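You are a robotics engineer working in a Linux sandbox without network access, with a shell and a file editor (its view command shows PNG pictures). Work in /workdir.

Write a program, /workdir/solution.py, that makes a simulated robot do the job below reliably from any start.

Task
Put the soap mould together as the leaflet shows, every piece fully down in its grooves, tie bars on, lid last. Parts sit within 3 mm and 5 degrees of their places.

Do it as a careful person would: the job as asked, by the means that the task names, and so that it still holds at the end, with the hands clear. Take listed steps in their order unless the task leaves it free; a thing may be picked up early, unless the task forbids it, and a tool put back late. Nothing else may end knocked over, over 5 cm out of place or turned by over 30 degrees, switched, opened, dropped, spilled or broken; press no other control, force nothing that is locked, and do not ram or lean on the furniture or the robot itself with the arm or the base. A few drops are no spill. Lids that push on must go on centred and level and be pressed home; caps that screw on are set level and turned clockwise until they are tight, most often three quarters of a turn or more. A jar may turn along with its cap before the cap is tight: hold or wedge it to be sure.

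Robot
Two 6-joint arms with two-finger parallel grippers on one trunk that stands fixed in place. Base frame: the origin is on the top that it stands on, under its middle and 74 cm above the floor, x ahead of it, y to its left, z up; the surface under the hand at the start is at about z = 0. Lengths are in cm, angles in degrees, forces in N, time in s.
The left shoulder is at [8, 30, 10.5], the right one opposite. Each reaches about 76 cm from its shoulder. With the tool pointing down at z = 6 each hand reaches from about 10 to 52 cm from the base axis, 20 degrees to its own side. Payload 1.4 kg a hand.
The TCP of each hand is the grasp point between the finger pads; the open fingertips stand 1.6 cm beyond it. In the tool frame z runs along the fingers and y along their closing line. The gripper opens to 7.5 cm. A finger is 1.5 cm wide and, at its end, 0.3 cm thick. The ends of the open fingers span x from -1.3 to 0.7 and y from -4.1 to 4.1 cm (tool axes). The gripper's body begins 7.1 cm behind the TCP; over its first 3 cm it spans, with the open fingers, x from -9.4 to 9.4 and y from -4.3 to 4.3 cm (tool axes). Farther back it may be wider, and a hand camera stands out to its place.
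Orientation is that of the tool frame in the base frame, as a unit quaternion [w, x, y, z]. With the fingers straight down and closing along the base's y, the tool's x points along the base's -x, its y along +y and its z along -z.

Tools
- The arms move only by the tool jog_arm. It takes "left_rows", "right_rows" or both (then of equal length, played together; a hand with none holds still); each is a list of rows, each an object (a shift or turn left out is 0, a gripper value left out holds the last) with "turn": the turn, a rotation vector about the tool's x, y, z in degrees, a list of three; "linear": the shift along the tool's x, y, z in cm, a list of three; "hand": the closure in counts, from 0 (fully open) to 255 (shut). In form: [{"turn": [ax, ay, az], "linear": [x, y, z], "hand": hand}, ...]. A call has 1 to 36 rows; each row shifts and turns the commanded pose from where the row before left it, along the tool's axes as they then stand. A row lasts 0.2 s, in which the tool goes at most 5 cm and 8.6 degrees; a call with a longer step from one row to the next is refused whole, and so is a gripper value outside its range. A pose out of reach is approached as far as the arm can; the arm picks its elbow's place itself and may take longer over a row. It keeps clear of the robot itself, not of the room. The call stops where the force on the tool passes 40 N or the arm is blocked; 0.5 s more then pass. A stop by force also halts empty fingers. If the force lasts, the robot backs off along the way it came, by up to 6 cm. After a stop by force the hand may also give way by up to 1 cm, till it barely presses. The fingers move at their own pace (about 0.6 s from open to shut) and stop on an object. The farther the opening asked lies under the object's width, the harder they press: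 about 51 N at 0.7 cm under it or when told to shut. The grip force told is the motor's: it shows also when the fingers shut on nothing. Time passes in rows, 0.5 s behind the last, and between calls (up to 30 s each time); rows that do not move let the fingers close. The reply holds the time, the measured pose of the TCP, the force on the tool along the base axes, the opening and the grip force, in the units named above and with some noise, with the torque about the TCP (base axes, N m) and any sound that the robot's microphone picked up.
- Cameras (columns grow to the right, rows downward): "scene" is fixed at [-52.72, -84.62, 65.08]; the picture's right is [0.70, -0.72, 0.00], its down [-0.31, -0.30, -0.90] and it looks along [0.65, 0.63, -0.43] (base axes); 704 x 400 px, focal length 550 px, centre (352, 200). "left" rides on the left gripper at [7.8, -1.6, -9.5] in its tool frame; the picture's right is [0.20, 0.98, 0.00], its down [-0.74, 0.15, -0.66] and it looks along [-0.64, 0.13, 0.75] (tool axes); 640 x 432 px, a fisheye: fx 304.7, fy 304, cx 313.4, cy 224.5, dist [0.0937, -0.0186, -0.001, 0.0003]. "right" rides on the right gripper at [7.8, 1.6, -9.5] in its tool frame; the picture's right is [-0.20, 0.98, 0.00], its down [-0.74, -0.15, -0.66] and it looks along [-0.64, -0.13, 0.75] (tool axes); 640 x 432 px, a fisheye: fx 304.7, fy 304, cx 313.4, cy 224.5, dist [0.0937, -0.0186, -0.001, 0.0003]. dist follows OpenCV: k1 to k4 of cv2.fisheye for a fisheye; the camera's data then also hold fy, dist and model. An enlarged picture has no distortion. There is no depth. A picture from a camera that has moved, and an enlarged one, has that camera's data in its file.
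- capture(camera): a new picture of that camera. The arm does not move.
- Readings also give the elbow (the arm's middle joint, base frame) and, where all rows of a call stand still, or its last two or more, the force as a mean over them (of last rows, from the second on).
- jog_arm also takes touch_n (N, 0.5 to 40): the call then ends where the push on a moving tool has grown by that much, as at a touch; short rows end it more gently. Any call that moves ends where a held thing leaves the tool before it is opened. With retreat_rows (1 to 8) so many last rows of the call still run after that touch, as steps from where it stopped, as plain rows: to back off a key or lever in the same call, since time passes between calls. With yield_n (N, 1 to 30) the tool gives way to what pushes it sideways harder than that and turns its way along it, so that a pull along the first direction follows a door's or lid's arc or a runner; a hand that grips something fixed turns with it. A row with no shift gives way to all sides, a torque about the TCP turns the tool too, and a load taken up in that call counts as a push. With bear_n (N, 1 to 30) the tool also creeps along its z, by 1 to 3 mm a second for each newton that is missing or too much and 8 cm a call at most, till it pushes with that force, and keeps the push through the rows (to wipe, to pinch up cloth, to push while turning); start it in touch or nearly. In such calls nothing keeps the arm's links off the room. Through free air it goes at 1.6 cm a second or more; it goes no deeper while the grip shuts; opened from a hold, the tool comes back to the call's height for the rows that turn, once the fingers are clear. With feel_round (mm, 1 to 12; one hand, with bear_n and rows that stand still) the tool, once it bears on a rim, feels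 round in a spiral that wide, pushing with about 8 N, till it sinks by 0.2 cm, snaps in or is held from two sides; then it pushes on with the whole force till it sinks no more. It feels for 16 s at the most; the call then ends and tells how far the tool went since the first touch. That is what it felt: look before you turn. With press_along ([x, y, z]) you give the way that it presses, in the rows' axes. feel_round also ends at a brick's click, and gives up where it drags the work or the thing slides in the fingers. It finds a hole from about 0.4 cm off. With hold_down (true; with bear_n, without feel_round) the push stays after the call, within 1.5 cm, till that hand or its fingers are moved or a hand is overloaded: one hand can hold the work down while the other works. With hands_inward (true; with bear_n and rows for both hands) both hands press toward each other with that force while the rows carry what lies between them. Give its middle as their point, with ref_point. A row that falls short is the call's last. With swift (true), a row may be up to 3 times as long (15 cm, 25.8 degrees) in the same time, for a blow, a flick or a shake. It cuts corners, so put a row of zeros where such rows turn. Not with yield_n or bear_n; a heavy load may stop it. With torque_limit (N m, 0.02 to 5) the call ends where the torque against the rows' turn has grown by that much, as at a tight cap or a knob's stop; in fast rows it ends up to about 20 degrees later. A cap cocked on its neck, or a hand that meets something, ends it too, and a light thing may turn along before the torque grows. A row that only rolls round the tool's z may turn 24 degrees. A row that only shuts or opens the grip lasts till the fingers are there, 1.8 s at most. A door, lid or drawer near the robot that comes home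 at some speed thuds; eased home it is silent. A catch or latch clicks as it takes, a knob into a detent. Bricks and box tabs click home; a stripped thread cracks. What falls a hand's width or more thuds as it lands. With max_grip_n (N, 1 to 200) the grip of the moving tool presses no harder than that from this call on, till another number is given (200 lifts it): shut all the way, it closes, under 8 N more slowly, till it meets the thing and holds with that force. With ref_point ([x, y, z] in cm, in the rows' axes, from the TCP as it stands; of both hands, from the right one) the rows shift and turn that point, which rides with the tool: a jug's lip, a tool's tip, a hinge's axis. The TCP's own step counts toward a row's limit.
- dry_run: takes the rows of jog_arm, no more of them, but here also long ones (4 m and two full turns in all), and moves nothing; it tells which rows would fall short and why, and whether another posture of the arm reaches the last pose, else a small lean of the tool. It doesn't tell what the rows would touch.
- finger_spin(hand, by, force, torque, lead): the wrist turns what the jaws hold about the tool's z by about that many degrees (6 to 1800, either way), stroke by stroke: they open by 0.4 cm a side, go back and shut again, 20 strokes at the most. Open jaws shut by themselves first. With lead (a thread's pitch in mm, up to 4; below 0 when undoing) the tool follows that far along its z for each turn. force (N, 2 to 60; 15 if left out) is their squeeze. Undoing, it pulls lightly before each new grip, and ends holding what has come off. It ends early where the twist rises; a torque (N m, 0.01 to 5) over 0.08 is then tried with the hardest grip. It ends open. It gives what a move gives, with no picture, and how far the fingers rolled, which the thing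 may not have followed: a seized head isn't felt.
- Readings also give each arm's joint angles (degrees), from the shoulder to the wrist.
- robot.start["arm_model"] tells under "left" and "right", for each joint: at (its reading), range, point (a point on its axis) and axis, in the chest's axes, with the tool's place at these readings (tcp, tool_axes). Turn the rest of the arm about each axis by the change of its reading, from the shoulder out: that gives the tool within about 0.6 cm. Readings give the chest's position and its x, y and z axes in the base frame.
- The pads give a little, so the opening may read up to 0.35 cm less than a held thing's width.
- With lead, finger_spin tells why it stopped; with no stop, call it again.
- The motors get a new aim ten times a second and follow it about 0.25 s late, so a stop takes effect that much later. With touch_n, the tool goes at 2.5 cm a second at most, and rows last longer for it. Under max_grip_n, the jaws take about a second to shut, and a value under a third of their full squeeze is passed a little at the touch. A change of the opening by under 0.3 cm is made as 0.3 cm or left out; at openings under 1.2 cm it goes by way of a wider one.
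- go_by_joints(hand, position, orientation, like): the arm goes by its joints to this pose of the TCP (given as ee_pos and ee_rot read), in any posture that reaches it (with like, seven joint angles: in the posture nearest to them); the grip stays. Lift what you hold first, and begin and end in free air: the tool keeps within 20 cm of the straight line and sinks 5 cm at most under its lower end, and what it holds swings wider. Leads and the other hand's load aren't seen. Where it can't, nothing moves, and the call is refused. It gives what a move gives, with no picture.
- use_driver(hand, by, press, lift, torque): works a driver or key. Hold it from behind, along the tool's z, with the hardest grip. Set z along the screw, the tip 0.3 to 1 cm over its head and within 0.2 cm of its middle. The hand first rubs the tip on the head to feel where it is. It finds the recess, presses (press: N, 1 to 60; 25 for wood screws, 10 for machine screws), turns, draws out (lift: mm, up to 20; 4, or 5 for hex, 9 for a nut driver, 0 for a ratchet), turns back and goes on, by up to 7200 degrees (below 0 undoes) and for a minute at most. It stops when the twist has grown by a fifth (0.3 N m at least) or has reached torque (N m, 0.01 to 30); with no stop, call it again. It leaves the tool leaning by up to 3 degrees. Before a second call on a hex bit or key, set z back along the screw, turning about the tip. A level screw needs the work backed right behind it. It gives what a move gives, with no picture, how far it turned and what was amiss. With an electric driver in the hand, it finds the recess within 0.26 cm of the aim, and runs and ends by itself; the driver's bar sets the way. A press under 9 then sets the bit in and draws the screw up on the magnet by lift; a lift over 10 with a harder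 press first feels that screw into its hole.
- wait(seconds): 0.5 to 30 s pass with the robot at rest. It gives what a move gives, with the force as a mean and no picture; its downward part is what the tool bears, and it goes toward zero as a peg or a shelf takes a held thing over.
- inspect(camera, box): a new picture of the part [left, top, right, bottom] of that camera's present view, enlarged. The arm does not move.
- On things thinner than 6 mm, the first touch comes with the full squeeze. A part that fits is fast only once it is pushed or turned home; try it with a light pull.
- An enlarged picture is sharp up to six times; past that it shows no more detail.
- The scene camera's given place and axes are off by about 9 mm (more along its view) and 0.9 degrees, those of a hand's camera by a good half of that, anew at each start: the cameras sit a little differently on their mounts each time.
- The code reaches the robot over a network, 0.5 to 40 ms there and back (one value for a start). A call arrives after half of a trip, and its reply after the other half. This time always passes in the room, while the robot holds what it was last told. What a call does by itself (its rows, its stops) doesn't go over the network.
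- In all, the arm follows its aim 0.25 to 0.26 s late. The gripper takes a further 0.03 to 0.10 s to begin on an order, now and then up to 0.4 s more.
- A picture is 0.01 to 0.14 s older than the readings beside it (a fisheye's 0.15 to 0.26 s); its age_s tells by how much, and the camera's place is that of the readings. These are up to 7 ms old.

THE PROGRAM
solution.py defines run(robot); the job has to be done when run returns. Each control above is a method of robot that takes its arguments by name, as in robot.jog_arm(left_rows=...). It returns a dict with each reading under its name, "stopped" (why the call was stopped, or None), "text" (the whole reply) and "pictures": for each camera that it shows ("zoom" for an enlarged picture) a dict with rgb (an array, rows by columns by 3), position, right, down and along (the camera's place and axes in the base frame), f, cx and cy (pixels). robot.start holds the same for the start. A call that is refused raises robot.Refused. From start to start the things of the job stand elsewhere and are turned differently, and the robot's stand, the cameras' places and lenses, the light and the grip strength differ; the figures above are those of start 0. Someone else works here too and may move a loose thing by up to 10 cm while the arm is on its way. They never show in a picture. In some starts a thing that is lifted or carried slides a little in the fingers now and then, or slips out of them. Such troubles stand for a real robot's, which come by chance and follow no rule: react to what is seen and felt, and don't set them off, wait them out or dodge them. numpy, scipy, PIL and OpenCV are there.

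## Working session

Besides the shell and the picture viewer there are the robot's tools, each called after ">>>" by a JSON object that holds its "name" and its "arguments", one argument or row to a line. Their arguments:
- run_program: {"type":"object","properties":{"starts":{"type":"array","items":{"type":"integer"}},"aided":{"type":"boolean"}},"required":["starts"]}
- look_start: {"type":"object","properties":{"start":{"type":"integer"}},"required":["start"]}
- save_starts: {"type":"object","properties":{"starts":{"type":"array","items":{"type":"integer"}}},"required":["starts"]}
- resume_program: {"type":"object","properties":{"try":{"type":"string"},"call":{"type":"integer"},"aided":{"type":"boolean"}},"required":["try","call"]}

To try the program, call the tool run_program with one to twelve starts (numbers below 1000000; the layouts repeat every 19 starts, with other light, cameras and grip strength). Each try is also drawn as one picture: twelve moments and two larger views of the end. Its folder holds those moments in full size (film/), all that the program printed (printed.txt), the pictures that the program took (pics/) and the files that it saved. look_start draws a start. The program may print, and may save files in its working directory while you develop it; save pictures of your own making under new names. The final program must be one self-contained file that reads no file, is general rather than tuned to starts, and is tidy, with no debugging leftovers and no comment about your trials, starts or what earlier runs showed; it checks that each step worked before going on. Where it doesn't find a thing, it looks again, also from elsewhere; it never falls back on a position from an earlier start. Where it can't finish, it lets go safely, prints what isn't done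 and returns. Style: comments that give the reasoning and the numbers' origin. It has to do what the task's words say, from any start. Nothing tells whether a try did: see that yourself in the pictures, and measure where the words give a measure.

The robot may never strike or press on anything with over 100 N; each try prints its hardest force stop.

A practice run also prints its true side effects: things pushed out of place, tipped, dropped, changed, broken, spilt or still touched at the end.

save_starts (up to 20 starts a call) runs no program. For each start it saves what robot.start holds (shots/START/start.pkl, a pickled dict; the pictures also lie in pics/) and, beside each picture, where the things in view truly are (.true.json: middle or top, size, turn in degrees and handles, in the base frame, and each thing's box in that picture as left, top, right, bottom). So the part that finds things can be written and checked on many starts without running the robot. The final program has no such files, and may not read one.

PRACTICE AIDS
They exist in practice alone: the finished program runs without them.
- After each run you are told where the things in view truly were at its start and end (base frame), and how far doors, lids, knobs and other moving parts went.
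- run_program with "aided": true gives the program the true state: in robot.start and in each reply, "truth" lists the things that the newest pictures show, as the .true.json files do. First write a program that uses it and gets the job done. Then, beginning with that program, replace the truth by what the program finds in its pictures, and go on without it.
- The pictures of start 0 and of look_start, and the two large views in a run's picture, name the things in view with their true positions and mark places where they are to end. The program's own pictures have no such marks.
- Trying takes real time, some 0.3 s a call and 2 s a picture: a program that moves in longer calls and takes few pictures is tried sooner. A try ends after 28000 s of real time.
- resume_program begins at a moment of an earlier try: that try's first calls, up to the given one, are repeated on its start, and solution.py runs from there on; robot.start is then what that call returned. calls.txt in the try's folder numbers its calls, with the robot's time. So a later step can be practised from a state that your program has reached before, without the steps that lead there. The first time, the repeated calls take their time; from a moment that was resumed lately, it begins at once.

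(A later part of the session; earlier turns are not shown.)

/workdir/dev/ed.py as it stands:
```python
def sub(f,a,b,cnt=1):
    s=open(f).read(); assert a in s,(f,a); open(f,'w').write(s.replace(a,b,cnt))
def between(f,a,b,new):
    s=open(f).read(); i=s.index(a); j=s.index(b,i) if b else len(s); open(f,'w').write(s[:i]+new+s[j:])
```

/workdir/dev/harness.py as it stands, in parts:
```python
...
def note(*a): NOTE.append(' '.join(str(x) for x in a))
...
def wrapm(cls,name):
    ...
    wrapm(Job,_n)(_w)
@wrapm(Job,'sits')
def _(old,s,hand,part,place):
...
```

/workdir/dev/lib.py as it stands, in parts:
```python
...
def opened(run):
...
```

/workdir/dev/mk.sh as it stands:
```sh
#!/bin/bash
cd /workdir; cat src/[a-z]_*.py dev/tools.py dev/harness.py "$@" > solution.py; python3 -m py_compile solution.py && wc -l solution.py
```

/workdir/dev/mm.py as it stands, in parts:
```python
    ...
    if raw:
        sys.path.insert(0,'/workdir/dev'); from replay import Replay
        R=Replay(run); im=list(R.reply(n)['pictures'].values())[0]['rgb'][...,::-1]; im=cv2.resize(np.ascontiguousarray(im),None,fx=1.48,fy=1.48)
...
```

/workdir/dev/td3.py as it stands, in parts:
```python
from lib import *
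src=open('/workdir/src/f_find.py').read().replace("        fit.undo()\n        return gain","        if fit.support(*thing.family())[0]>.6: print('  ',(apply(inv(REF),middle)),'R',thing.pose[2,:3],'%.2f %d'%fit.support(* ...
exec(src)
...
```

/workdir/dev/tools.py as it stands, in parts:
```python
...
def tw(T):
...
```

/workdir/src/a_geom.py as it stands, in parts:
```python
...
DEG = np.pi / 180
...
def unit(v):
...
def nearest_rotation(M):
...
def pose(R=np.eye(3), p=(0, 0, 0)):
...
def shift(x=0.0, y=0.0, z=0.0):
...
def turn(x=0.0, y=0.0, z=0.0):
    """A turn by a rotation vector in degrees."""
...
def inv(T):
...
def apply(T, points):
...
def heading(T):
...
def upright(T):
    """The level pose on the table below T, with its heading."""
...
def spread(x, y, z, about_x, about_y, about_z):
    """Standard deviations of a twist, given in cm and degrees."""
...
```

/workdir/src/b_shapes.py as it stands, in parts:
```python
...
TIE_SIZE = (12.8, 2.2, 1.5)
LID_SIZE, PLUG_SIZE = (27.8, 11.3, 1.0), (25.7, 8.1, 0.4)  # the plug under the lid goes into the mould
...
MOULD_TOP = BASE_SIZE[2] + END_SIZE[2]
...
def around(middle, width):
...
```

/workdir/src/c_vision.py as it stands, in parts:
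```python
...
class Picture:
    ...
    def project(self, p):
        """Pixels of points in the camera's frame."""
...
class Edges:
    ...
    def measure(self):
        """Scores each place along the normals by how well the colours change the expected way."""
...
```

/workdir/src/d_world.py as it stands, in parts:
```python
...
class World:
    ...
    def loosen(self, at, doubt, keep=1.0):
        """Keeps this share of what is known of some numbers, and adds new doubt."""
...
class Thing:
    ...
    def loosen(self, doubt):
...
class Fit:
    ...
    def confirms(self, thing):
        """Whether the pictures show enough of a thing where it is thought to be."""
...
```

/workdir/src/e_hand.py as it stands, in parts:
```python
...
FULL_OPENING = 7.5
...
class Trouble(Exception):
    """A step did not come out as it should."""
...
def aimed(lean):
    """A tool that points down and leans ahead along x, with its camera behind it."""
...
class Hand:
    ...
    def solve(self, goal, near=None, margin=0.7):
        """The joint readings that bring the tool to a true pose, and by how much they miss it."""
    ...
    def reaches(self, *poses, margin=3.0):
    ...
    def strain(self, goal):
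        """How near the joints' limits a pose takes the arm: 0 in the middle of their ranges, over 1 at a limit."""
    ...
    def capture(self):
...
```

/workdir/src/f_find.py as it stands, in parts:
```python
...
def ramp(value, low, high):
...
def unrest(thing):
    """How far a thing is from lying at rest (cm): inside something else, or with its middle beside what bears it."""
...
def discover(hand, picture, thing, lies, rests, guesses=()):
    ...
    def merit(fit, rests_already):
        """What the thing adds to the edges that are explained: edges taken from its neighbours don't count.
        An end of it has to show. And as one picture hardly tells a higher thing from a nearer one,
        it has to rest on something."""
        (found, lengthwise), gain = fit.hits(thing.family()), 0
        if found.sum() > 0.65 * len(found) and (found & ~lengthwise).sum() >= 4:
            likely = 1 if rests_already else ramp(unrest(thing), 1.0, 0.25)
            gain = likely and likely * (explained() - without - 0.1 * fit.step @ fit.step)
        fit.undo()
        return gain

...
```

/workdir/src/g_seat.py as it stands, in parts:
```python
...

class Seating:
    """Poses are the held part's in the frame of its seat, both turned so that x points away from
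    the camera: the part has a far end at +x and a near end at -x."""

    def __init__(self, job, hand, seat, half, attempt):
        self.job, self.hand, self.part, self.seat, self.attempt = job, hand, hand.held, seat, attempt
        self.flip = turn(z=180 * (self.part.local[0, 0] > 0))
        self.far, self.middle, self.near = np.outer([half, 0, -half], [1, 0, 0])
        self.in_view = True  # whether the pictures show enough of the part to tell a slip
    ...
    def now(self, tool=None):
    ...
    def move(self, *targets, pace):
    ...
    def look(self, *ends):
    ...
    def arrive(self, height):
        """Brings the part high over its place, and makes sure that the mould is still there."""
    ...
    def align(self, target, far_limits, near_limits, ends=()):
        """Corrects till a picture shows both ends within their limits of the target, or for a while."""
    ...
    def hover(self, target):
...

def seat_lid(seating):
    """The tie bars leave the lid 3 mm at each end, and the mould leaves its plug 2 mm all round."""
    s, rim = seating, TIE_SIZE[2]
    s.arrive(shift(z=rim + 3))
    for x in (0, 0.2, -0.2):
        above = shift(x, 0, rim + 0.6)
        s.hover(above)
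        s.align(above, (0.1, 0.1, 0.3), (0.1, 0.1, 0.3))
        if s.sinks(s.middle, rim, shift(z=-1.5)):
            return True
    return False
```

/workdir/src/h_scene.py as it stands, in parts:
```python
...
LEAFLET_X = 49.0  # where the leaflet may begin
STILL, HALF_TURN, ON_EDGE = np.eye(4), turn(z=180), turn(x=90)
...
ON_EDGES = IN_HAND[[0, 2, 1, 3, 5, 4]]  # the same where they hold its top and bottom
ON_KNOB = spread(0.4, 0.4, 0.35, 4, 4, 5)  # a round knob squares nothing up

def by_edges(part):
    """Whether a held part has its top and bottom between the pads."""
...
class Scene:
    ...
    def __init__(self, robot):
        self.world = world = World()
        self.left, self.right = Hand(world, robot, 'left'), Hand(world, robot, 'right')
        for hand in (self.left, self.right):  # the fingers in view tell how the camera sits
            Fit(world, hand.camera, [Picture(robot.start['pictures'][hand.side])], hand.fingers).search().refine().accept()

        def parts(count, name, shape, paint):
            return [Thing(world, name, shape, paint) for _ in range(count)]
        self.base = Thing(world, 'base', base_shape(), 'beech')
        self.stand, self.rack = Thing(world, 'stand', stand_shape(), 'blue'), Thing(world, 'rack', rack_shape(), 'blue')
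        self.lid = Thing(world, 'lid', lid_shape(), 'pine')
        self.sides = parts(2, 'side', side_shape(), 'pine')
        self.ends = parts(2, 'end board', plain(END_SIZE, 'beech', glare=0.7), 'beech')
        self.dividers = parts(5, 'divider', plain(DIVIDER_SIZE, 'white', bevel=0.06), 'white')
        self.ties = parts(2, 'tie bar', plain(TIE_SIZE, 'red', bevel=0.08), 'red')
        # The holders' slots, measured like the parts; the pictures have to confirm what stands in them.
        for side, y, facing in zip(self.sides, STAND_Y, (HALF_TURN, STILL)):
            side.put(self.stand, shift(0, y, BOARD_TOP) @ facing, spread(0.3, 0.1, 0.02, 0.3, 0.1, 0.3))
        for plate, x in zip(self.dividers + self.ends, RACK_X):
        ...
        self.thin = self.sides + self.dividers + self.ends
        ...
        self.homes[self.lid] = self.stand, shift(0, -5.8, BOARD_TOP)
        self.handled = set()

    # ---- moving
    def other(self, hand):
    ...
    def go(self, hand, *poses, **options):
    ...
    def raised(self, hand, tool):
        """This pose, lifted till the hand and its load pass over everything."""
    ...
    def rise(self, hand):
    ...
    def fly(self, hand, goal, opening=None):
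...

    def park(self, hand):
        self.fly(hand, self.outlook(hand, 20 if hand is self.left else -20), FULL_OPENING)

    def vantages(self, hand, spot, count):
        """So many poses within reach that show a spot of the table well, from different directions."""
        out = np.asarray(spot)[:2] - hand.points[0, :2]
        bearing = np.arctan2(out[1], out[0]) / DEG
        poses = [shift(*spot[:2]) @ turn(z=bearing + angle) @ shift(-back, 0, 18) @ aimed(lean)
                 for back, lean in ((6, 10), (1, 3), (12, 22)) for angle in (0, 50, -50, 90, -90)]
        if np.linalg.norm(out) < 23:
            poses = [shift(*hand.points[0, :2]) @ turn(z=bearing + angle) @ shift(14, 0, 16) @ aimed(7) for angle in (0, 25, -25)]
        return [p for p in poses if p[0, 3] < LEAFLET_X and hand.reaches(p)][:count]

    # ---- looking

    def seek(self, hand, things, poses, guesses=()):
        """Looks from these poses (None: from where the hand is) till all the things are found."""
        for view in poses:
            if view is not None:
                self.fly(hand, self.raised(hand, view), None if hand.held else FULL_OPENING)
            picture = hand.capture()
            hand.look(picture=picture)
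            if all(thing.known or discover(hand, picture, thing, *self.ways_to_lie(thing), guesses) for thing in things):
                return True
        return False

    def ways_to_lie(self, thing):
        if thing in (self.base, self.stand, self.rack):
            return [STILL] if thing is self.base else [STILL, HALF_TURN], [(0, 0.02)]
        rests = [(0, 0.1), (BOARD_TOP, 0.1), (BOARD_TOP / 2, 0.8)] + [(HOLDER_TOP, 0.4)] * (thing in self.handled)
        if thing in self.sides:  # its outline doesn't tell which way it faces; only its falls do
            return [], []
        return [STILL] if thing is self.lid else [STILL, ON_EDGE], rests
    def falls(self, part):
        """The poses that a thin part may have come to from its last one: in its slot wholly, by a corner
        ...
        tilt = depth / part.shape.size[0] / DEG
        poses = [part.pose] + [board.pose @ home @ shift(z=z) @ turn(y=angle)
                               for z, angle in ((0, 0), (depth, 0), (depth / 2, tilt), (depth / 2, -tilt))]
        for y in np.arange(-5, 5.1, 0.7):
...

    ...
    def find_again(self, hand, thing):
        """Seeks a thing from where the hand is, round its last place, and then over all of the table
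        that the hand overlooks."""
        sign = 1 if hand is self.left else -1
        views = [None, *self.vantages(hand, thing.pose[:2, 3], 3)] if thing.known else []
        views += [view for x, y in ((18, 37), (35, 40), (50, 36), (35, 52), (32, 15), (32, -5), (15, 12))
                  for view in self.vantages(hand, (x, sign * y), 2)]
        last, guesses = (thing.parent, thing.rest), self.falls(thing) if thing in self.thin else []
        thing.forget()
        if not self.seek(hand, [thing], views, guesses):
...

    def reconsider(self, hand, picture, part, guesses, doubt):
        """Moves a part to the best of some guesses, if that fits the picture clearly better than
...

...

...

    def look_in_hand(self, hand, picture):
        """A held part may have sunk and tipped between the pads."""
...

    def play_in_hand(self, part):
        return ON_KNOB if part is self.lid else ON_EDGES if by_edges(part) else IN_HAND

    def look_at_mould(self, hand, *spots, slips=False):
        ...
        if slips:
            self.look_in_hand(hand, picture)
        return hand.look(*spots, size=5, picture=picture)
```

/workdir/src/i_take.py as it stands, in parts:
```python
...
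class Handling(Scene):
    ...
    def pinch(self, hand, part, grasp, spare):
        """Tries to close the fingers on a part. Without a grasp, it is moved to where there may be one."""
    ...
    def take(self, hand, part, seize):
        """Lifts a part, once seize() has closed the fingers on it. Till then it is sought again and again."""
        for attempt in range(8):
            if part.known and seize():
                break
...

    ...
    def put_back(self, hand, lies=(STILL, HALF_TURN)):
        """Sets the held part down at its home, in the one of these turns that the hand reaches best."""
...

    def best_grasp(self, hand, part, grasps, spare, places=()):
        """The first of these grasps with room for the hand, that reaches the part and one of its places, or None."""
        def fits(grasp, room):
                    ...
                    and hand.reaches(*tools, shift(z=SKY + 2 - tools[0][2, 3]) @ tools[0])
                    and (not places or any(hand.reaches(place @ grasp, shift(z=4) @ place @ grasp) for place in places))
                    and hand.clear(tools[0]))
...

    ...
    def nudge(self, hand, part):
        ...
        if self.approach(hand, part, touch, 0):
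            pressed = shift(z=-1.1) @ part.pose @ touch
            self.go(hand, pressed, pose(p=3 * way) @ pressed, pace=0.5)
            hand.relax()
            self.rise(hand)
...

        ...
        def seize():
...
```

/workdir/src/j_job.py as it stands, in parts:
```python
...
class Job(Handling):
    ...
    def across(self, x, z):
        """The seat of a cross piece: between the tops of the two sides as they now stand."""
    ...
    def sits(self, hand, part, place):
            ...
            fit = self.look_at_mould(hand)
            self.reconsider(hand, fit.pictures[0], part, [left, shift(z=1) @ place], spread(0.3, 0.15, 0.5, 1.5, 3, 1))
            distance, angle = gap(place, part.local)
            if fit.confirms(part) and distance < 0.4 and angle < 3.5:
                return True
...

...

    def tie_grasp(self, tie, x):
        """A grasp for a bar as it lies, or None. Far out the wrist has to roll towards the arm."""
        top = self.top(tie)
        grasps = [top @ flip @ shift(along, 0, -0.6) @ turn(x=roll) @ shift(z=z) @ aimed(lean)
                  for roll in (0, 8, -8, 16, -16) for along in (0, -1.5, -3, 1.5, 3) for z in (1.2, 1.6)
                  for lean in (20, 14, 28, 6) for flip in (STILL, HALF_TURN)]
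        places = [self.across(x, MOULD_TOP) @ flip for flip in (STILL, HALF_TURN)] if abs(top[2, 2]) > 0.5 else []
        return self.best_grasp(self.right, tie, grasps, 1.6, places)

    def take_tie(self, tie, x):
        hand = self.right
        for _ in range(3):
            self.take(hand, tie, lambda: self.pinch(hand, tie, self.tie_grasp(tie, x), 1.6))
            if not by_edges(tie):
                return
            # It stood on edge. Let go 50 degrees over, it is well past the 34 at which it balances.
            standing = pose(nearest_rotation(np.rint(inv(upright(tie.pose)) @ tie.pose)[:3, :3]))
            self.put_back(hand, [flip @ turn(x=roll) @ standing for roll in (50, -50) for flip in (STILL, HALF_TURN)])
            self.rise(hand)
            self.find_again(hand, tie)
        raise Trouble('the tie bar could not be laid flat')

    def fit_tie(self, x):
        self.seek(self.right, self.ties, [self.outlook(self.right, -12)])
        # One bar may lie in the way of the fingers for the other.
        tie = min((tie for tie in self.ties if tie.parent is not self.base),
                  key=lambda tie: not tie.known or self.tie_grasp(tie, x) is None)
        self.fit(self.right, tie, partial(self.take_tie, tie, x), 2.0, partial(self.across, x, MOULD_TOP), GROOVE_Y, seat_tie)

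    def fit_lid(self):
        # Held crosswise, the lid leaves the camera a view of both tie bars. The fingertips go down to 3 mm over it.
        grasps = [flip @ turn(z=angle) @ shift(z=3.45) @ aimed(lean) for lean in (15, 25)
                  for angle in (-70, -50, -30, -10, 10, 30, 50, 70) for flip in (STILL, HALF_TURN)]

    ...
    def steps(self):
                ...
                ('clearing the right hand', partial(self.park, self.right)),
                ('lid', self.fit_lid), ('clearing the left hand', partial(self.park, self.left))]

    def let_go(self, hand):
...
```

```bash
cd /workdir && cp -r src old/v024 && cat > /tmp/e.py <<'E'
import sys; sys.path.insert(0,'/workdir/dev')
from ed import *
H='/workdir/src/h_scene.py'; T='/workdir/src/i_take.py'; J='/workdir/src/j_job.py'; G='/workdir/src/g_seat.py'; F='/workdir/src/f_find.py'
between(H,"    def vantages(","    # ---- looking",'''    def vantages(self, hand, spot, count):
        """So many poses within reach that show a spot well, from directions far apart. The picture
        is free of the fingers from 11 to 41 degrees over its middle."""
        out = np.asarray(spot)[:2] - hand.points[0, :2]
        poses = [shift(*hand.points[0, :2]) @ turn(z=np.arctan2(out[1], out[0]) / DEG + aside) @ shift(reach, 0, z)
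                 @ aimed(lean) @ turn(z=roll) for aside in range(-30, 31, 15) for reach in range(14, 47, 4)
                 for z, lean in ((16, 7), (18, 20)) for roll in (0, 45, -45, 90, -90)]
        cameras = np.array(poses) @ hand.camera.local
        sights = spot - cameras[:, :3, 3]
        right, down, ahead = np.einsum('ni,nij->jn', sights, cameras[:, :3, :3])
        costs = (np.square(np.arctan2(right, ahead) / (20 * DEG)) + np.square((np.arctan2(down, ahead) / DEG + 18) / 8)
                 + np.linalg.norm(sights, axis=1) / 8)
        chosen, apart = [], np.full(len(poses), 35.0)
        while len(chosen) < count and costs.min() < 7:
            k = np.argmin(np.where(costs < 7, costs - apart / 8, np.inf))
            costs[k] = np.inf
            if poses[k][0, 3] < LEAFLET_X and hand.reaches(poses[k]):
                chosen.append(poses[k])
                apart = np.minimum(apart, np.linalg.norm(unit(sights) - unit(sights[k]), axis=1) / DEG)
        return chosen

    def watch(self, hand):
        """Posts a free hand beside the mould, where its camera sees all that the held lid hides from the other one."""
        posts = [self.base.pose @ shift(0, -back, z) @ turn(z=90) @ aimed(lean) for back, z, lean in ((19, 25, 42), (17, 22, 48))]
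        if self.watcher is None:
            self.fly(hand, min(posts, key=hand.strain), 0)
            self.watcher = hand

''')
sub(H,"        self.handled = set()\n","        self.handled, self.watcher = set(), None\n")
sub(H,"    def park(self, hand):\n","    def park(self, hand):\n        self.watcher = None if hand is self.watcher else self.watcher\n")
sub(H,"self.vantages(hand, thing.pose[:2, 3], 3)]","self.vantages(hand, thing.pose[:3, 3], 3)]")
sub(H,"self.vantages(hand, (x, sign * y), 2)]","self.vantages(hand, (x, sign * y, 0), 2)]")
sub(H,'''        last, guesses = (thing.parent, thing.rest), self.falls(thing) if thing in self.thin else []
''','''        last, guesses = (thing.parent, thing.rest), [thing.pose] if thing.known else []
        if thing in self.thin:
            guesses += self.falls(thing)
''')
sub(H,"        poses = [part.pose] + [board.pose @ home @ shift(z=z) @ turn(y=angle)\n                               for z,","        poses = [board.pose @ home @ shift(z=z) @ turn(y=angle)\n                 for z,")
sub(H,"    def reconsider(self, hand, picture, part, guesses, doubt):",'''    def measure(self, hand, part):
        """One picture hardly tells a higher thing from a nearer one, so a loose part is looked at
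        closely from two places. False if it is not there."""
        views = self.vantages(hand, apply(part.pose, part.shape.middle), 2)
        part.loosen(LOOSE)
        for view in views:
            self.fly(hand, self.raised(hand, view), FULL_OPENING)
            if not hand.look((part, part.shape.middle), size=part.shape.size[0] + 3).confirms(part):
                return False
        return True

    def reconsider(self, hand, picture, part, guesses, doubt):''')
sub(H,"ON_KNOB = spread(","LOOSE = spread(1.0, 1.0, 1.0, 8, 5, 3)  # a part seen once may lie a board's height off, or slant over its edge\nON_KNOB = spread(")
between(H,"    def look_in_hand(","    def play_in_hand",'''    def look_in_hand(self, hand, eye, picture):
        """A held part may have sunk and tipped between the pads. The eye is the hand that took the picture."""
        guesses = [pose(p=-drop * hand.pose[2, :3]) @ turn(y=tilt) @ hand.gripped
                   for drop in (0.2, 0.8, 1.4) for tilt in (0, -7, 7, -14, 14)]
        self.reconsider(eye, picture, hand.held, guesses, self.play_in_hand(hand.held))

''')
between(H,"        picture = hand.capture()\n        if slips:",None,'''        if self.watcher:
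            self.lid.loosen(ON_KNOB / 4)
            spots = [(self.lid, (x, 0, LID_SIZE[2])) for x in around(0, LID_SIZE[0])]
        eye = self.watcher or hand
        picture = eye.capture()
        if slips:
            self.look_in_hand(hand, eye, picture)
        fit = eye.look(*spots, size=5, picture=picture)
        if self.watcher:
            hand.look()
        return fit


''')
sub(T,"        self.look_in_hand(hand, picture)","        self.look_in_hand(hand, hand, picture)")
sub(T,"            if part.known and seize():","            if part.known and (part.parent or self.measure(hand, part)) and seize():")
sub(J,"self.reconsider(hand, fit.pictures[0]","self.reconsider(self.watcher or hand, fit.pictures[0]")
sub(J,"            if fit.confirms(part) and distance < 0.4 and angle < 3.5:","            if fit.confirms(part) and distance < 0.4 and angle < 3.5 and standoff(part, inv(place) @ part.local) < 0.25:")
sub(G,"class Seating:",'''def standoff(part, where):
    """The height of the highest corner of a part's underside."""
    return apply(where, part.shape.corners * (1, 1, 0))[:, 2].max()


class Seating:''')
between(G,"def seat_lid(",None,'''def seat_lid(seating):
    """The tie bars leave the lid 3 mm at each end, and the mould leaves its plug 2 mm all round. So it
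    is lined up over the bars, and once more between them. It may tip on its knob: every corner has to sink."""
    s, limits = seating, (0.1, 0.07, 0.25)
    s.job.watch(s.job.other(s.hand))
    s.arrive(shift(z=TIE_SIZE[2] + 3))
    for x, y in ((0, 0), (0, 0), (0.12, 0), (-0.12, 0), (0, 0.12), (0, -0.12)):
        s.hover(shift(x, y, TIE_SIZE[2] + 0.6))
        for rim, over, under in ((TIE_SIZE[2], 0.6, 0.7), (PLUG_SIZE[2], 0.4, 0.7)):
            s.align(shift(x, y, rim + over), limits, limits)
            s.move(shift(z=rim - under - s.now()[2, 3]) @ s.now(), pace=0.3)
            s.look()
            if standoff(s.part, s.now()) > rim - 0.2:
                break
        else:
            return True
    return False


''')
sub(F,"likely = 1 if rests_already else ramp(unrest(thing), 1.0, 0.25)\n            gain = likely and likely * (","likely = 1 if rests_already else 0.5 + 0.5 * ramp(unrest(thing), 1.0, 0.25)\n            gain = likely * (")
between(J,"    def tie_grasp(","    def fit_tie(",'''    def tie_grasp(self, tie, x):
        """A grasp for a bar as it lies, or None. Far out the wrist has to roll towards the arm.
        Near its own foot it can't lean ahead, and then may not reach over the mould."""
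        top = self.top(tie)

        def grasps(alongs, leans):
            return [top @ flip @ shift(along, 0, -0.6) @ turn(x=roll) @ shift(z=z) @ aimed(lean)
                    for roll in (0, 8, -8, 16, -16) for along in alongs for z in (1.2, 1.6)
                    for lean in leans for flip in (STILL, HALF_TURN)]
        grasp = self.best_grasp(self.right, tie, grasps((0, -1.5, 1.5, -3, 3), (20, 14, 28)), 1.6, self.tie_places(x))
        if grasp is None:
            grasp = self.best_grasp(self.right, tie, grasps((0, 2.5, -2.5, 4.5, -4.5), (10, 0, -8)), 1.6)
        return grasp

    def tie_places(self, x):
        return [self.across(x, MOULD_TOP) @ flip for flip in (STILL, HALF_TURN)]

    def take_tie(self, tie, x):
        """A bar that comes up on edge, or in a grasp that won't do, is laid on the rack and taken again."""
        hand = self.right
        for _ in range(3):
            self.take(hand, tie, lambda: self.pinch(hand, tie, self.tie_grasp(tie, x), 1.6))
            if not by_edges(tie) and self.delivers(hand, inv(tie.local), self.tie_places(x)):
                return
            # Let go 50 degrees over, a bar on edge is well past the 34 at which it balances.
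            lie = pose(nearest_rotation(np.rint(inv(upright(tie.pose)) @ tie.pose)[:3, :3]))
            rolls = (50, -50) if by_edges(tie) else (0,)
            self.put_back(hand, [flip @ turn(x=roll) @ lie for roll in rolls for flip in (STILL, HALF_TURN)])
            self.rise(hand)
            self.find_again(hand, tie)
        raise Trouble('the tie bar could not be taken flat')

''')
sub(T,"(not places or any(hand.reaches(place @ grasp, shift(z=4) @ place @ grasp) for place in places))","(not places or self.delivers(hand, grasp, places, 5.0))")
sub(T,"    def best_grasp(",'''    def delivers(self, hand, grasp, places, margin=2.0):
        """Whether the hand can lower a part that it holds so into one of these places."""
        return any(hand.reaches(place @ grasp, shift(z=4) @ place @ grasp, margin=margin) for place in places)

    def best_grasp(''')
sub(T,'''            pressed = shift(z=-1.1) @ part.pose @ touch
            self.go(hand, pressed, pose(p=3 * way) @ pressed, pace=0.5)
''','''            pressed = shift(z=-0.5) @ part.pose @ touch
            self.go(hand, pressed, pace=0.3)
            self.go(hand, pose(p=4.5 * way) @ pressed, pace=0.3, bear_n=2)  # the soft arm lags by a third of that
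''')
sub(J,"                ('lid', self.fit_lid), ('clearing the left hand', partial(self.park, self.left))]","                ('lid', self.fit_lid),\n                *[(f'clearing the {hand.side} hand', partial(self.park, hand)) for hand in (self.left, self.right)]]")
E
python3 /tmp/e.py && dev/mk.sh && sed -n '/def merit/,/return gain/p' src/f_find.py
```

```text
2125 solution.py
    def merit(fit, rests_already):
        """What the thing adds to the edges that are explained: edges taken from its neighbours don't count.
        An end of it has to show. And as one picture hardly tells a higher thing from a nearer one,
        it has to rest on something."""
        (found, lengthwise), gain = fit.hits(thing.family()), 0
        if found.sum() > 0.65 * len(found) and (found & ~lengthwise).sum() >= 4:
            likely = 1 if rests_already else 0.5 + 0.5 * ramp(unrest(thing), 1.0, 0.25)
            gain = likely * (explained() - without - 0.1 * fit.step @ fit.step)
        fit.undo()
        return gain
```

```bash
cd /workdir && python3 - <<'E'
import sys; sys.path.insert(0,'/workdir/dev')
from ed import *
H='/workdir/src/h_scene.py'
sub(H,"        sign = 1 if hand is self.left else -1\n","        if self.watcher:\n            self.park(self.watcher)\n        sign = 1 if hand is self.left else -1\n")
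sub('/workdir/dev/harness.py',"@wrapm(Job,'sits')",'''@wrapm(Job,'measure')
def _(old,s,hand,part):
    b=part.pose; r=old(s,hand,part); note('  measure',hand.robot.n,part.name,r,tw(inv(b)@part.pose),part.pose[:3,3],round(heading(part.pose)),part.pose[2,:3]); return r
@wrapm(Job,'sits')''')
E
cat > /tmp/a.py <<'E'
import sys; sys.path.insert(0,'/workdir/dev')
from lib import *
R,job,S,at=opened('024_start8'); h,pic=at(557)
r=job.right
for back,z,lean in ((19,25,42),(17,22,48)):
    p=job.base.pose@shift(0,-back,z)@turn(z=90)@aimed(lean); j,m=r.solve(p); print((j/DEG).round(),m,r.strain(p))
    print([pic.project(apply(inv(p@r.camera.local)@job.base.pose,q)).round() for q in ((0,0,10),(14,0,10),(-14,0,10),(0,0,14),(18,-7.5,0),(-18,-7.5,0))])
for spot in ((15,-37,1),(19,-45,1),(22,-35,2),(30,-50,0),(48,-45,2),(36,-30,3),(32,5,0),(15,-12,0),(50,-36,0),(60,-31,0),(12,-45,0)):
    t=time.time(); V=job.vantages(r,np.array(spot,float),3)
    print(spot,'%.1fs'%(time.time()-t),[(v[:2,3].round().tolist(),round(r.solve(v)[0][5]/DEG),pic.project(apply(inv(v@r.camera.local),spot)).round().tolist()) for v in V])
E
OMP_NUM_THREADS=1 python3 /tmp/a.py; dev/mk.sh
```

```text
[ 51. -31. 104.  66.  82.  -4.] 0.00024168724444767833 0.37601225299989316
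[array([323., 109.]), array([207., 135.]), array([447.,  89.]), array([329., 142.]), array([145.,  43.]), array([469., -27.])]
[ 51. -35. 117.  51.  82.  -3.] 0.0002143424381866581 0.2081899620607624
[array([321., 104.]), array([193., 135.]), array([459.,  84.]), array([328., 142.]), array([118.,  35.]), array([489., -47.])]
(15, -37, 1) 0.0s [([19.0, -35.0], 39, [245.0, 100.0]), ([17.0, -44.0], -69, [431.0, 120.0]), ([20.0, -41.0], 81, [216.0, 126.0])]
(19, -45, 1) 0.0s [([15.0, -41.0], -27, [291.0, 134.0]), ([20.0, -47.0], 83, [268.0, 111.0]), ([17.0, -53.0], -75, [429.0, 144.0])]
(22, -35, 2) 0.0s [([19.0, -34.0], 4, [320.0, 114.0]), ([23.0, -35.0], 80, [279.0, 112.0]), ([21.0, -40.0], -71, [370.0, 146.0])]
(30, -50, 0) 0.0s [([26.0, -47.0], 4, [324.0, 128.0]), ([32.0, -52.0], 86, [261.0, 109.0]), ([29.0, -49.0], -78, [325.0, 93.0])]
(48, -45, 2) 0.0s [([42.0, -43.0], -81, [258.0, 113.0]), ([46.0, -44.0], 86, [281.0, 103.0]), ([38.0, -41.0], 2, [326.0, 131.0])]
(36, -30, 3) 0.0s [([32.0, -30.0], -37, [300.0, 130.0]), ([36.0, -30.0], 83, [296.0, 112.0]), ([40.0, -30.0], -81, [394.0, 97.0])]
(32, 5, 0) 0.0s [([29.0, 1.0], -84, [275.0, 102.0]), ([31.0, 4.0], 83, [264.0, 101.0]), ([24.0, -6.0], -1, [329.0, 138.0])]
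(15, -12, 0) 0.0s [([12.0, -17.0], -38, [291.0, 130.0]), ([16.0, -10.0], 76, [271.0, 106.0]), ([23.0, -11.0], -82, [424.0, 139.0])]
(50, -36, 0) 0.1s [([44.0, -35.0], -82, [266.0, 104.0]), ([48.0, -36.0], 85, [273.0, 98.0]), ([36.0, -34.0], 2, [330.0, 143.0])]
(60, -31, 0) 0.0s [([48.0, -31.0], 1, [326.0, 127.0]), ([48.0, -31.0], -82, [265.0, 91.0]), ([48.0, -31.0], -40, [289.0, 121.0])]
(12, -45, 0) 0.0s [([14.0, -41.0], 41, [287.0, 132.0]), ([8.0, -48.0], -68, [375.0, 133.0]), ([14.0, -50.0], 83, [226.0, 119.0])]
2130 solution.py
```

```bash
cd /workdir && python3 - <<'E'
import sys; sys.path.insert(0,'/workdir/dev')
from ed import *
H='/workdir/src/h_scene.py'
between(H,"        posts = [self.base.pose","            self.watcher = hand","""        if self.watcher is None:
            self.fly(hand, self.base.pose @ shift(0, -19, 25) @ turn(z=90) @ aimed(42), 0)
""")
E
dev/mk.sh
```

```text
2129 solution.py
```

>>> {"name": "run_program", "arguments": {
  "starts": [8,18,7,0,15,12],
  "aided": true
}}

```text
start 8: the program ran to its end; ended at 1264 s after 1200 calls; force stops 0; side effects: mould lid is still touched; picture: runs/026_start8/film.png
truly, at the start (base frame, cm): soap mould base middle [26.7, 0.3, 1.3], turned -174.0 degrees; grooved side middle [37.0, 52.3, 6.0], turned -1.0 degrees; grooved side middle [36.9, 46.8, 6.0], turned 179.0 degrees; mould lid middle [34.6, 27.7, 3.2], turned 146.0 degrees; end board middle [50.5, -21.5, 4.4], turned 0.0 degrees; end board middle [45.9, -21.5, 4.4], turned 0.0 degrees; divider middle [41.3, -21.5, 4.2], turned 0.0 degrees; divider middle [36.7, -21.5, 4.2], turned 0.0 degrees; divider middle [32.1, -21.5, 4.2], turned 0.0 degrees; divider middle [27.5, -21.5, 4.2], turned 0.0 degrees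; divider middle [22.9, -21.5, 4.2], turned 0.0 degrees; tie bar middle [40.1, -36.8, 2.2], turned -88.0 degrees; tie bar middle [20.4, -34.0, 2.2], turned 120.0 degrees; soap mould dividers board middle [36.5, -26.5, 1.5], turned -90.0 degrees; soap mould sides board middle [36.9, 42.3, 1.5], turned -91.0 degrees; leaflet middle [64.5, 7.0, 13.3], turned -90.0 degrees
truly, at the end (base frame, cm): soap mould base middle [28.7, 4.8, 1.3], turned 146.0 degrees; grooved side middle [31.4, 8.9, 5.8], turned -34.0 degrees; grooved side middle [25.9, 0.6, 5.8], turned 146.0 degrees; mould lid middle [28.7, 4.8, 11.2], turned 146.0 degrees; end board middle [39.9, -2.7, 5.6], turned -34.0 degrees; end board middle [17.5, 12.3, 5.6], turned -34.0 degrees; divider middle [36.0, -0.1, 5.4], turned -34.0 degrees; divider middle [21.4, 9.7, 5.4], turned -34.0 degrees; tie bar middle [15.9, 13.3, 9.4], turned -34.0 degrees; tie bar middle [41.4, -3.7, 9.4], turned 146.0 degrees; soap mould dividers board middle [36.5, -26.5, 1.5], turned -90.0 degrees; leaflet middle [64.5, 7.0, 13.3], turned -90.0 degrees; soap mould sides board middle [36.9, 42.3, 1.5], turned -91.0 degrees
SLID 520 lid [-0.66 -0.38 -0.31  4.16 -0.93 -2.46]
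SLID 563 lid [ 0.52 -0.34  0.14 -0.55 -2.83  0.14]
SLID 572 lid [ 0.21 -0.04 -0.05  1.58 -3.25  0.06]
SLID 582 lid [ 0.37 -0.13  0.28  2.16 -2.85 -1.04]
SLID 590 lid [ 0.3   0.7  -0.66 -1.73 -1.13  3.91]
SLID 769 lid [-0.55 -0.83  0.47  0.58  2.56  0.6 ]
Trying again: the lid would not go in
SLID 972 lid [-0.33  1.   -0.39  2.85  0.23 -3.15]
SLID 999 lid [ 0.04  0.84  0.   -3.69  0.24 -0.12]
SLID 1006 lid [ 0.04 -1.04  0.04  3.25  0.73  1.38]
SLID 1183 lid [  0.87  -1.03  -1.8  -21.7    1.53   3.83]
SLID 1190 lid [-0.6   0.77  2.4  17.62  0.14 -0.1 ]
1200   File "solution.py", line 2030, in f
    if s.n>=CAP[0]: raise Cap()
                    ^^^^^^^^^^^
<run_path>.Cap

B(28,5,-32) s+27 s+27 e++46 e++42 d++41 d++48 d++39 d++57 d++43 t+39 t+44

start 18: the program ran to its end; ended at 901 s after 802 calls; force stops 0; side effects: none; picture: runs/026_start18/film.png
truly, at the start (base frame, cm): soap mould base middle [29.2, -1.2, 1.3], turned -143.0 degrees; grooved side middle [38.1, 43.6, 6.0], turned 7.0 degrees; grooved side middle [38.8, 38.1, 6.0], turned -173.0 degrees; mould lid middle [40.1, 27.9, 3.4], turned 7.0 degrees; end board middle [50.5, -31.5, 4.4], turned 0.0 degrees; end board middle [45.9, -31.5, 4.4], turned 0.0 degrees; divider middle [41.3, -31.5, 4.2], turned 0.0 degrees; divider middle [36.7, -31.5, 4.2], turned 0.0 degrees; divider middle [32.1, -31.5, 4.2], turned 0.0 degrees; divider middle [27.5, -31.5, 4.2], turned 0.0 degrees; divider middle [22.9, -31.5, 4.2], turned 0.0 degrees; tie bar middle [48.3, -45.5, 2.2], turned 149.0 degrees; soap mould sides board middle [39.3, 33.7, 1.5], turned -83.0 degrees; soap mould dividers board middle [36.5, -36.5, 1.5], turned -90.0 degrees; leaflet middle [64.5, -3.0, 13.3],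 turned -90.0 degrees
truly, at the end (base frame, cm): soap mould base middle [28.0, 4.9, 1.3], turned 155.0 degrees; grooved side middle [30.0, 9.5, 5.8], turned -25.0 degrees; grooved side middle [25.8, 0.4, 5.8], turned 155.0 degrees; mould lid middle [27.8, 5.0, 10.2], turned -25.0 degrees; tie bar middle [41.9, -1.4, 9.4], turned -24.0 degrees; tie bar middle [14.0, 11.4, 9.4], turned -25.0 degrees; soap mould dividers board middle [36.5, -36.5, 1.5], turned -90.0 degrees; soap mould sides board middle [39.3, 33.7, 1.5], turned -83.0 degrees
SLID 497 tie bar [-0.98  0.2   0.39 -1.87  0.43 -0.26]
SLID 543 lid [ 0.03 -0.94  0.05  3.62  0.21  0.05]
SLID 561 lid [ 0.01  0.7  -0.29  1.39  1.14  0.33]
SLID 587 lid [-0.57  0.12  0.07  2.09  1.28 -1.07]
SLID 650 lid [-0.98  1.15 -0.59  2.11  1.03  0.2 ]
Trying again: the lid does not sit right
SLID 683 lid [-0.08 -0.71 -0.17  3.91 -0.62 -0.46]
SLID 779 lid [-0.02  0.81 -0.42  0.74 -0.24 -0.42]
The soap mould is put together.
B(27,5,-24) s+31 s+41 e++34 e++51 d++32 d++36 d++36 d++42 d++42 t+37 t+69

start 7: the program ran to its end; ended at 793 s after 963 calls; force stops 0; side effects: none; picture: runs/026_start7/film.png
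truly, at the start (base frame, cm): soap mould base middle [25.6, 7.6, 1.3], turned 85.0 degrees; grooved side middle [34.8, 53.8, 6.0], turned -1.0 degrees; grooved side middle [34.7, 48.3, 6.0], turned 179.0 degrees; mould lid middle [34.6, 38.0, 3.4], turned -1.0 degrees; end board middle [50.5, -21.5, 4.4], turned 0.0 degrees; end board middle [45.9, -21.5, 4.4], turned 0.0 degrees; divider middle [41.3, -21.5, 4.2], turned 0.0 degrees; divider middle [36.7, -21.5, 4.2], turned 0.0 degrees; divider middle [32.1, -21.5, 4.2], turned 0.0 degrees; divider middle [27.5, -21.5, 4.2], turned 0.0 degrees; divider middle [22.9, -21.5, 4.2], turned 0.0 degrees; tie bar middle [21.1, -36.7, 2.2], turned 82.0 degrees; tie bar middle [36.7, -34.7, 2.2], turned 125.0 degrees; soap mould dividers board middle [36.5, -26.5, 1.5], turned -90.0 degrees; soap mould sides board middle [34.7, 43.8, 1.5], turned -91.0 degrees; leaflet middle [63.8, 7.4, 13.3], turned -90.0 degrees
truly, at the end (base frame, cm): soap mould base middle [26.2, 6.1, 1.3], turned 148.0 degrees; grooved side middle [28.9, 10.2, 5.8], turned -32.0 degrees; grooved side middle [23.5, 1.8, 5.8], turned 148.0 degrees; mould lid middle [26.2, 6.0, 10.2], turned -32.0 degrees; tie bar middle [39.2, -2.2, 9.4], turned 147.0 degrees; tie bar middle [13.3, 14.1, 9.4], turned 147.0 degrees; soap mould sides board middle [34.7, 43.8, 1.5], turned -91.0 degrees; soap mould dividers board middle [36.5, -26.5, 1.5], turned -90.0 degrees
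The soap mould is put together.
B(27,6,-31) s+43 s+34 e++47 e++48 d++67 d++47 d++53 d++74 d++42 t+98 t+281

start 0: the program ran to its end; ended at 1218 s after 1200 calls; force stops 0; side effects: mould lid is still touched; picture: runs/026_start0/film.png
truly, at the start (base frame, cm): soap mould base middle [33.1, 6.2, 1.3], turned 141.0 degrees; grooved side middle [34.9, 52.3, 6.0], turned 1.0 degrees; grooved side middle [35.0, 46.8, 6.0], turned -179.0 degrees; mould lid middle [35.2, 36.5, 3.4], turned 1.0 degrees; end board middle [50.5, -21.5, 4.4], turned 0.0 degrees; end board middle [45.9, -21.5, 4.4], turned 0.0 degrees; divider middle [41.3, -21.5, 4.2], turned 0.0 degrees; divider middle [36.7, -21.5, 4.2], turned 0.0 degrees; divider middle [32.1, -21.5, 4.2], turned 0.0 degrees; divider middle [27.5, -21.5, 4.2], turned 0.0 degrees; divider middle [22.9, -21.5, 4.2], turned 0.0 degrees; tie bar middle [19.4, -37.0, 2.2], turned -121.0 degrees; tie bar middle [25.5, -29.8, 2.2], turned -95.0 degrees; soap mould dividers board middle [36.5, -26.5, 1.5], turned -90.0 degrees; soap mould sides board middle [35.1, 42.3, 1.5], turned -89.0 degrees; leaflet middle [64.5, 7.0, 13.3], turned -90.0 degrees
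truly, at the end (base frame, cm): soap mould base middle [29.8, 5.8, 1.3], turned 152.0 degrees; grooved side middle [32.1, 10.2, 5.8], turned -28.0 degrees; grooved side middle [27.4, 1.4, 5.8], turned 152.0 degrees; mould lid middle [29.8, 5.8, 10.9], turned -27.0 degrees; end board middle [41.7, -0.5, 5.6], turned -27.0 degrees; end board middle [17.9, 12.2, 5.6], turned -27.0 degrees; divider middle [37.5, 1.7, 5.4], turned -28.0 degrees; tie bar middle [43.3, -1.4, 9.4], turned -28.0 degrees; tie bar middle [16.2, 13.0, 9.4], turned -28.0 degrees; soap mould dividers board middle [36.5, -26.5, 1.5], turned -90.0 degrees; leaflet middle [64.5, 7.0, 13.3], turned -90.0 degrees; soap mould sides board middle [35.1, 42.3, 1.5], turned -89.0 degrees
FIND 478 tie bar
PUT_BACK 555
FIND 563 tie bar
SLID 633 lid [ 0.52 -0.5  -0.16  3.76  1.78  2.64]
SLID 719 lid [-0.67 -0.76  0.51  1.18  1.78 -0.24]
SLID 742 lid [-0.22  0.69  0.03 -0.62  1.14  0.53]
SLID 789 lid [ 0.32 -0.77  0.08  2.9   0.2   0.48]
SLID 844 lid [-0.08  0.78 -0.05 -0.34  0.81 -1.27]
SLID 862 lid [-0.06 -0.6  -0.07  3.9  -0.36 -0.57]
Trying again: the lid would not go in
SLID 901 lid [-0.59  0.24 -0.35  0.65 -1.27 -2.85]
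SLID 953 lid [-0.2   0.79 -0.39  0.41  0.55  0.67]
SLID 979 lid [-0.36 -0.23  0.48 -4.73 -0.13 -0.27]
SLID 1008 lid [ 0.13 -0.91  0.08  2.89  0.9   1.26]
SLID 1031 lid [-0.07  1.17 -0.15  0.93  0.9  -1.45]
SLID 1075 lid [-0.11 -0.61 -0.1   3.06 -0.33 -0.59]
SLID 1167 lid [-0.56  0.21  0.28 -0.85  2.52 -0.16]
1200   File "solution.py", line 2030, in f
    if s.n>=CAP[0]: raise Cap()
                    ^^^^^^^^^^^
<run_path>.Cap

B(28,5,-29) s+34 s+32 e++50 e++39 d++67 d++52 d++42 d++47 d++41 t+36 t+128

start 15: the program ran to its end; ended at 1358 s after 1200 calls; force stops 0; side effects: mould lid is still touched; picture: runs/026_start15/film.png
truly, at the start (base frame, cm): soap mould base middle [31.4, 11.6, 1.3], turned -82.0 degrees; grooved side middle [35.6, 58.8, 6.0], turned 2.0 degrees; grooved side middle [35.8, 53.3, 6.0], turned -178.0 degrees; mould lid middle [36.1, 43.0, 3.4], turned 2.0 degrees; end board middle [50.5, -17.3, 4.4], turned 1.0 degrees; end board middle [45.9, -17.3, 4.4], turned 1.0 degrees; divider middle [41.3, -17.4, 4.2], turned 1.0 degrees; divider middle [36.7, -17.5, 4.2], turned 1.0 degrees; divider middle [32.1, -17.5, 4.2], turned 1.0 degrees; divider middle [27.5, -17.6, 4.2], turned 1.0 degrees; divider middle [22.9, -17.7, 4.2], turned 1.0 degrees; tie bar middle [20.5, -31.3, 2.2], turned 37.0 degrees; tie bar middle [52.9, -30.0, 2.2], turned 41.0 degrees; soap mould dividers board middle [36.6, -22.5, 1.5], turned -89.0 degrees; soap mould sides board middle [35.9, 48.8, 1.5], turned -88.0 degrees; leaflet middle [64.5, 12.0, 13.3], turned -90.0 degrees
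truly, at the end (base frame, cm): soap mould base middle [28.2, 8.3, 1.3], turned -31.0 degrees; grooved side middle [30.7, 12.5, 5.8], turned -31.0 degrees; grooved side middle [25.6, 4.1, 5.8], turned 149.0 degrees; mould lid middle [28.5, 8.5, 11.3], turned -30.0 degrees; end board middle [39.8, 1.4, 5.6], turned -31.0 degrees; end board middle [16.6, 15.3, 5.6], turned -31.0 degrees; divider middle [35.8, 3.8, 5.4], turned -31.0 degrees; divider middle [32.0, 6.1, 5.4], turned -31.0 degrees; divider middle [28.2, 8.3, 5.4], turned -31.0 degrees; divider middle [24.5, 10.6, 5.4], turned -31.0 degrees; divider middle [20.7, 12.8, 5.4], turned -31.0 degrees; tie bar middle [41.3, 0.5, 9.4], turned 148.0 degrees; tie bar middle [15.0, 16.2, 9.4], turned 149.0 degrees; soap mould dividers board middle [36.6, -22.5, 1.5], turned -89.0 degrees; leaflet middle [64.5, 12.0, 13.3], turned -90.0 degrees; soap mould sides board middle [35.9, 48.8, 1.5], turned -88.0 degrees
FIND 51 stand
SLID 543 lid [-0.14 -0.19 -0.69 -8.11 -0.02 -0.2 ]
SLID 547 lid [-0.17  0.14  0.56  7.71 -0.38 -0.27]
SLID 559 lid [-0.11 -1.    0.02  3.62 -1.05 -1.73]
SLID 566 lid [ 0.05  0.98 -0.2  -3.22  0.12  0.28]
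SLID 584 lid [-0.27 -0.15 -0.27  4.23 -0.3  -0.22]
SLID 602 lid [-0.    1.31 -0.71  1.12  0.18  0.22]
SLID 655 lid [ 1.24 -2.1   1.07 -2.27  0.89  2.22]
SLID 716 lid [-0.73  1.92 -0.94  1.72  0.28  0.51]
Trying again: the lid does not sit right
FIND 753 lid
FIND 796 lid
SLID 824 lid [-0.12 -0.82 -0.03  3.59 -0.95 -1.33]
SLID 856 lid [ 0.77  1.26 -0.79  1.37 -0.56 -1.24]
SLID 959 lid [ 1.19 -1.2   0.6  -2.86 -0.69  4.13]
SLID 969 lid [-0.44  1.11 -0.07  0.84  1.24 -3.62]
SLID 987 lid [ 0.01 -0.93  0.06  3.33  0.34  0.6 ]
SLID 1020 lid [-0.23  0.89 -0.14 -1.44  0.51 -2.27]
SLID 1066 lid [-0.17 -0.54 -0.03  3.01 -1.04 -1.65]
SLID 1156 lid [-0.17  0.67 -0.26  1.8   1.77  0.41]
SLID 1188 lid [-0.17  0.7  -0.39  0.3  -0.44 -0.89]
1200   File "solution.py", line 2030, in f
    if s.n>=CAP[0]: raise Cap()
                    ^^^^^^^^^^^
<run_path>.Cap

B(29,7,-33) s+36 s+38 e++42 e++45 d++54 d++44 d++47 d++56 d++41 t+38 t+36

start 12: the program ran to its end; ended at 502 s after 417 calls; force stops 0; side effects: none; picture: runs/026_start12/film.png
truly, at the start (base frame, cm): soap mould base middle [29.4, 7.3, 1.3], turned -27.0 degrees; grooved side middle [35.3, 53.9, 6.0], turned 5.0 degrees; grooved side middle [35.8, 48.5, 6.0], turned -175.0 degrees; mould lid middle [36.8, 38.2, 3.4], turned 5.0 degrees; end board middle [49.8, -20.3, 4.4], turned -5.0 degrees; end board middle [45.2, -19.9, 4.4], turned -5.0 degrees; divider middle [40.6, -19.5, 4.2], turned -5.0 degrees; divider middle [36.0, -19.1, 4.2], turned -5.0 degrees; divider middle [31.5, -18.7, 4.2], turned -5.0 degrees; divider middle [26.9, -18.3, 4.2], turned -5.0 degrees; divider middle [22.3, -18.0, 4.2], turned -5.0 degrees; tie bar middle [20.3, -31.4, 2.2], turned -176.0 degrees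; tie bar middle [51.0, -31.9, 2.2], turned -75.0 degrees; soap mould dividers board middle [35.4, -24.1, 1.5], turned -95.0 degrees; soap mould sides board middle [36.2, 44.0, 1.5], turned -85.0 degrees; leaflet middle [64.5, 7.0, 13.3], turned -90.0 degrees
truly, at the end (base frame, cm): soap mould base middle [28.2, 5.7, 1.3], turned -31.0 degrees; grooved side middle [30.8, 9.9, 5.8], turned -31.0 degrees; grooved side middle [25.6, 1.5, 5.8], turned 149.0 degrees; mould lid middle [36.8, 38.2, 3.4], turned 5.0 degrees; end board middle [39.8, -1.2, 5.6], turned -31.0 degrees; end board middle [16.6, 12.6, 5.6], turned -31.0 degrees; divider middle [40.6, -19.5, 4.2], turned -5.0 degrees; divider middle [35.3, -17.9, 5.8], turned -3.0 degrees; divider middle [28.2, 5.7, 5.4], turned -32.0 degrees; divider middle [24.4, 7.9, 5.4], turned -31.0 degrees; divider middle [20.6, 10.2, 5.4], turned -31.0 degrees; tie bar middle [20.3, -31.4, 2.2], turned -176.0 degrees; tie bar middle [51.0, -31.9, 2.2], turned -75.0 degrees; soap mould sides board middle [36.2, 44.0, 1.5], turned -85.0 degrees; soap mould dividers board middle [35.4, -24.1, 1.5], turned -95.0 degrees
STOPPED 402 stopped in row 3 (right hand): the arm was blocked; the commanded pose is now the measured one
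Stopped, because the right arm was stopped (stopped in row 3 (right hand): the arm was blocked; the commanded pose is now the measured one). Not done: divider, divider, tie bar, tie bar, clearing the right hand, lid, clearing the left hand, clearing the right hand
PUT_BACK 406
SLID 410 divider [  0.13   0.04  -0.34  -0.56 -20.42  -1.35]
B(28,6,-31) s+34 s+36 e++42 e++46 d++44 d++63 d++48 d++60
```

```bash
cd /workdir; python3 dev/notes.py 026_start8 505 565 'look|move|inhand' | cut -c1-190 | head -60; rm -f pics/m.png; ls runs/026_start8/o5[0-4]* | tr '\n' ' '
```

```text
look 507 left .84 398 inn [-.13 -.04 -.02 -.03 .07 .08] chi 3.6
look 509 left .79 337 inn [-.03 -.04 -.08 .08 -.02 -.09] chi 1.6
look 511 left .85 274 inn [-.03 -.08 -.06 .05 -.05 -.15] chi 2.3
look 516 left .98 372 inn [-.01 -.03 .03 -.25 .03 .1] chi 2.7
inhand [-.66 -.38 -.31 4.16 -.93 -2.46] w 2.88
look 522 right .84 1260 inn [.05 .02 -.08 -. -.01 .03] chi 5.1
look 523 left .96 123 inn [-.03 .02 .12 .12 -.04 .06] chi 2.7 ['lid', 'side']
look 530 right .83 1351 inn [. . -. .02 .01 .] chi 4.8
look 531 left .64 342 inn [.05 -.15 -. -.12 -.1 .06] chi 5.8
531 look (-.03 -.01) far [.31 .21 2.02] near [.32 -.37 2.2] roll .8 F [-1.1 1.2 -2.5] tilt [-.2 -1.1] ERR [-.33 -.55 -.19] tilt 3/1 B(28.7, 4.7, 146.0)
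look 536 right .84 1349 inn [-. -. -. -.02 -.01 .] chi 2.9
look 537 left .68 344 inn [-.06 -.01 -.1 .17 .09 -.09] chi 4.2
537 look (.03 -.03) far [.04 .01 1.93] near [.04 -.06 2.03] roll .9 F [1.5 -2. -1.2] tilt [-.2 -.6] ERR [-.28 -.64 -.12] tilt 3/1 B(28.7, 4.7, 146.0)
538 move far [.05 -.02 .79] near [.05 -.06 .86] roll .9 F [2.1 -1.1 -.9] tilt [-.2 -.6]
look 541 right .83 1222 inn [-. -.02 -. -.01 . -.01] chi 5.5
look 542 left .72 356 inn [-.03 -.03 -.03 .02 . -.01] chi 2.7
542 look (-.02 -.06) far [.23 .18 .77] near [.23 .02 .89] roll .5 F [2.1 -1.1 -.9] tilt [-.2 -2.] ERR [-.04 -.58 -.17] tilt 3/1 B(28.7, 4.7, 146.0)
look 547 right .81 981 inn [-.01 -.02 -.01 -.05 .03 .] chi 5.4 ['side']
look 548 left .71 371 inn [-.03 -.08 -.06 -.09 -.04 -.04] chi 5.5
548 look (.05 -.04) far [-.5 .02 .67] near [-.5 -.03 .7] roll .7 F [1.2 -1.3 -1.3] tilt [-.2 -1.6] ERR [-.38 -.56 -.11] tilt 3/1 B(28.7, 4.7, 146.0)
look 556 right .80 1215 inn [-.02 . . -. .02 -.] chi 5.4
look 557 left .91 201 inn [-.02 .03 -.13 .12 .13 .14] chi 5.0 ['lid']
557 look (-.08 .04) far [.35 -.64 1.84] near [.42 .4 .3] roll .6 F [.1 .3 2.4] tilt [-. -1.5] ERR [-.33 -.67 -.14] tilt 4/3 B(28.7, 4.7, 146.0)
inhand [.52 -.34 .14 -.55 -2.83 .14] w 2.88
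look 565 right .78 1113 inn [. -.02 .01 -.02 .02 -.01] chi 6.6
runs/026_start8/o501.jpg runs/026_start8/o504.jpg runs/026_start8/o507.jpg runs/026_start8/o509.jpg runs/026_start8/o511.jpg runs/026_start8/o516.jpg runs/026_start8/o522.jpg runs/026_start8/o523.jpg runs/026_start8/o530.jpg runs/026_start8/o531.jpg runs/026_start8/o536.jpg runs/026_start8/o537.jpg runs/026_start8/o541.jpg runs/026_start8/o542.jpg runs/026_start8/o547.jpg runs/026_start8/o548.jpg 
```

```bash
cd /workdir && rm -f pics/m.png; python3 dev/mm.py 1 0.85 026_start8:522 026_start8:536
```

```text
(no output)
```

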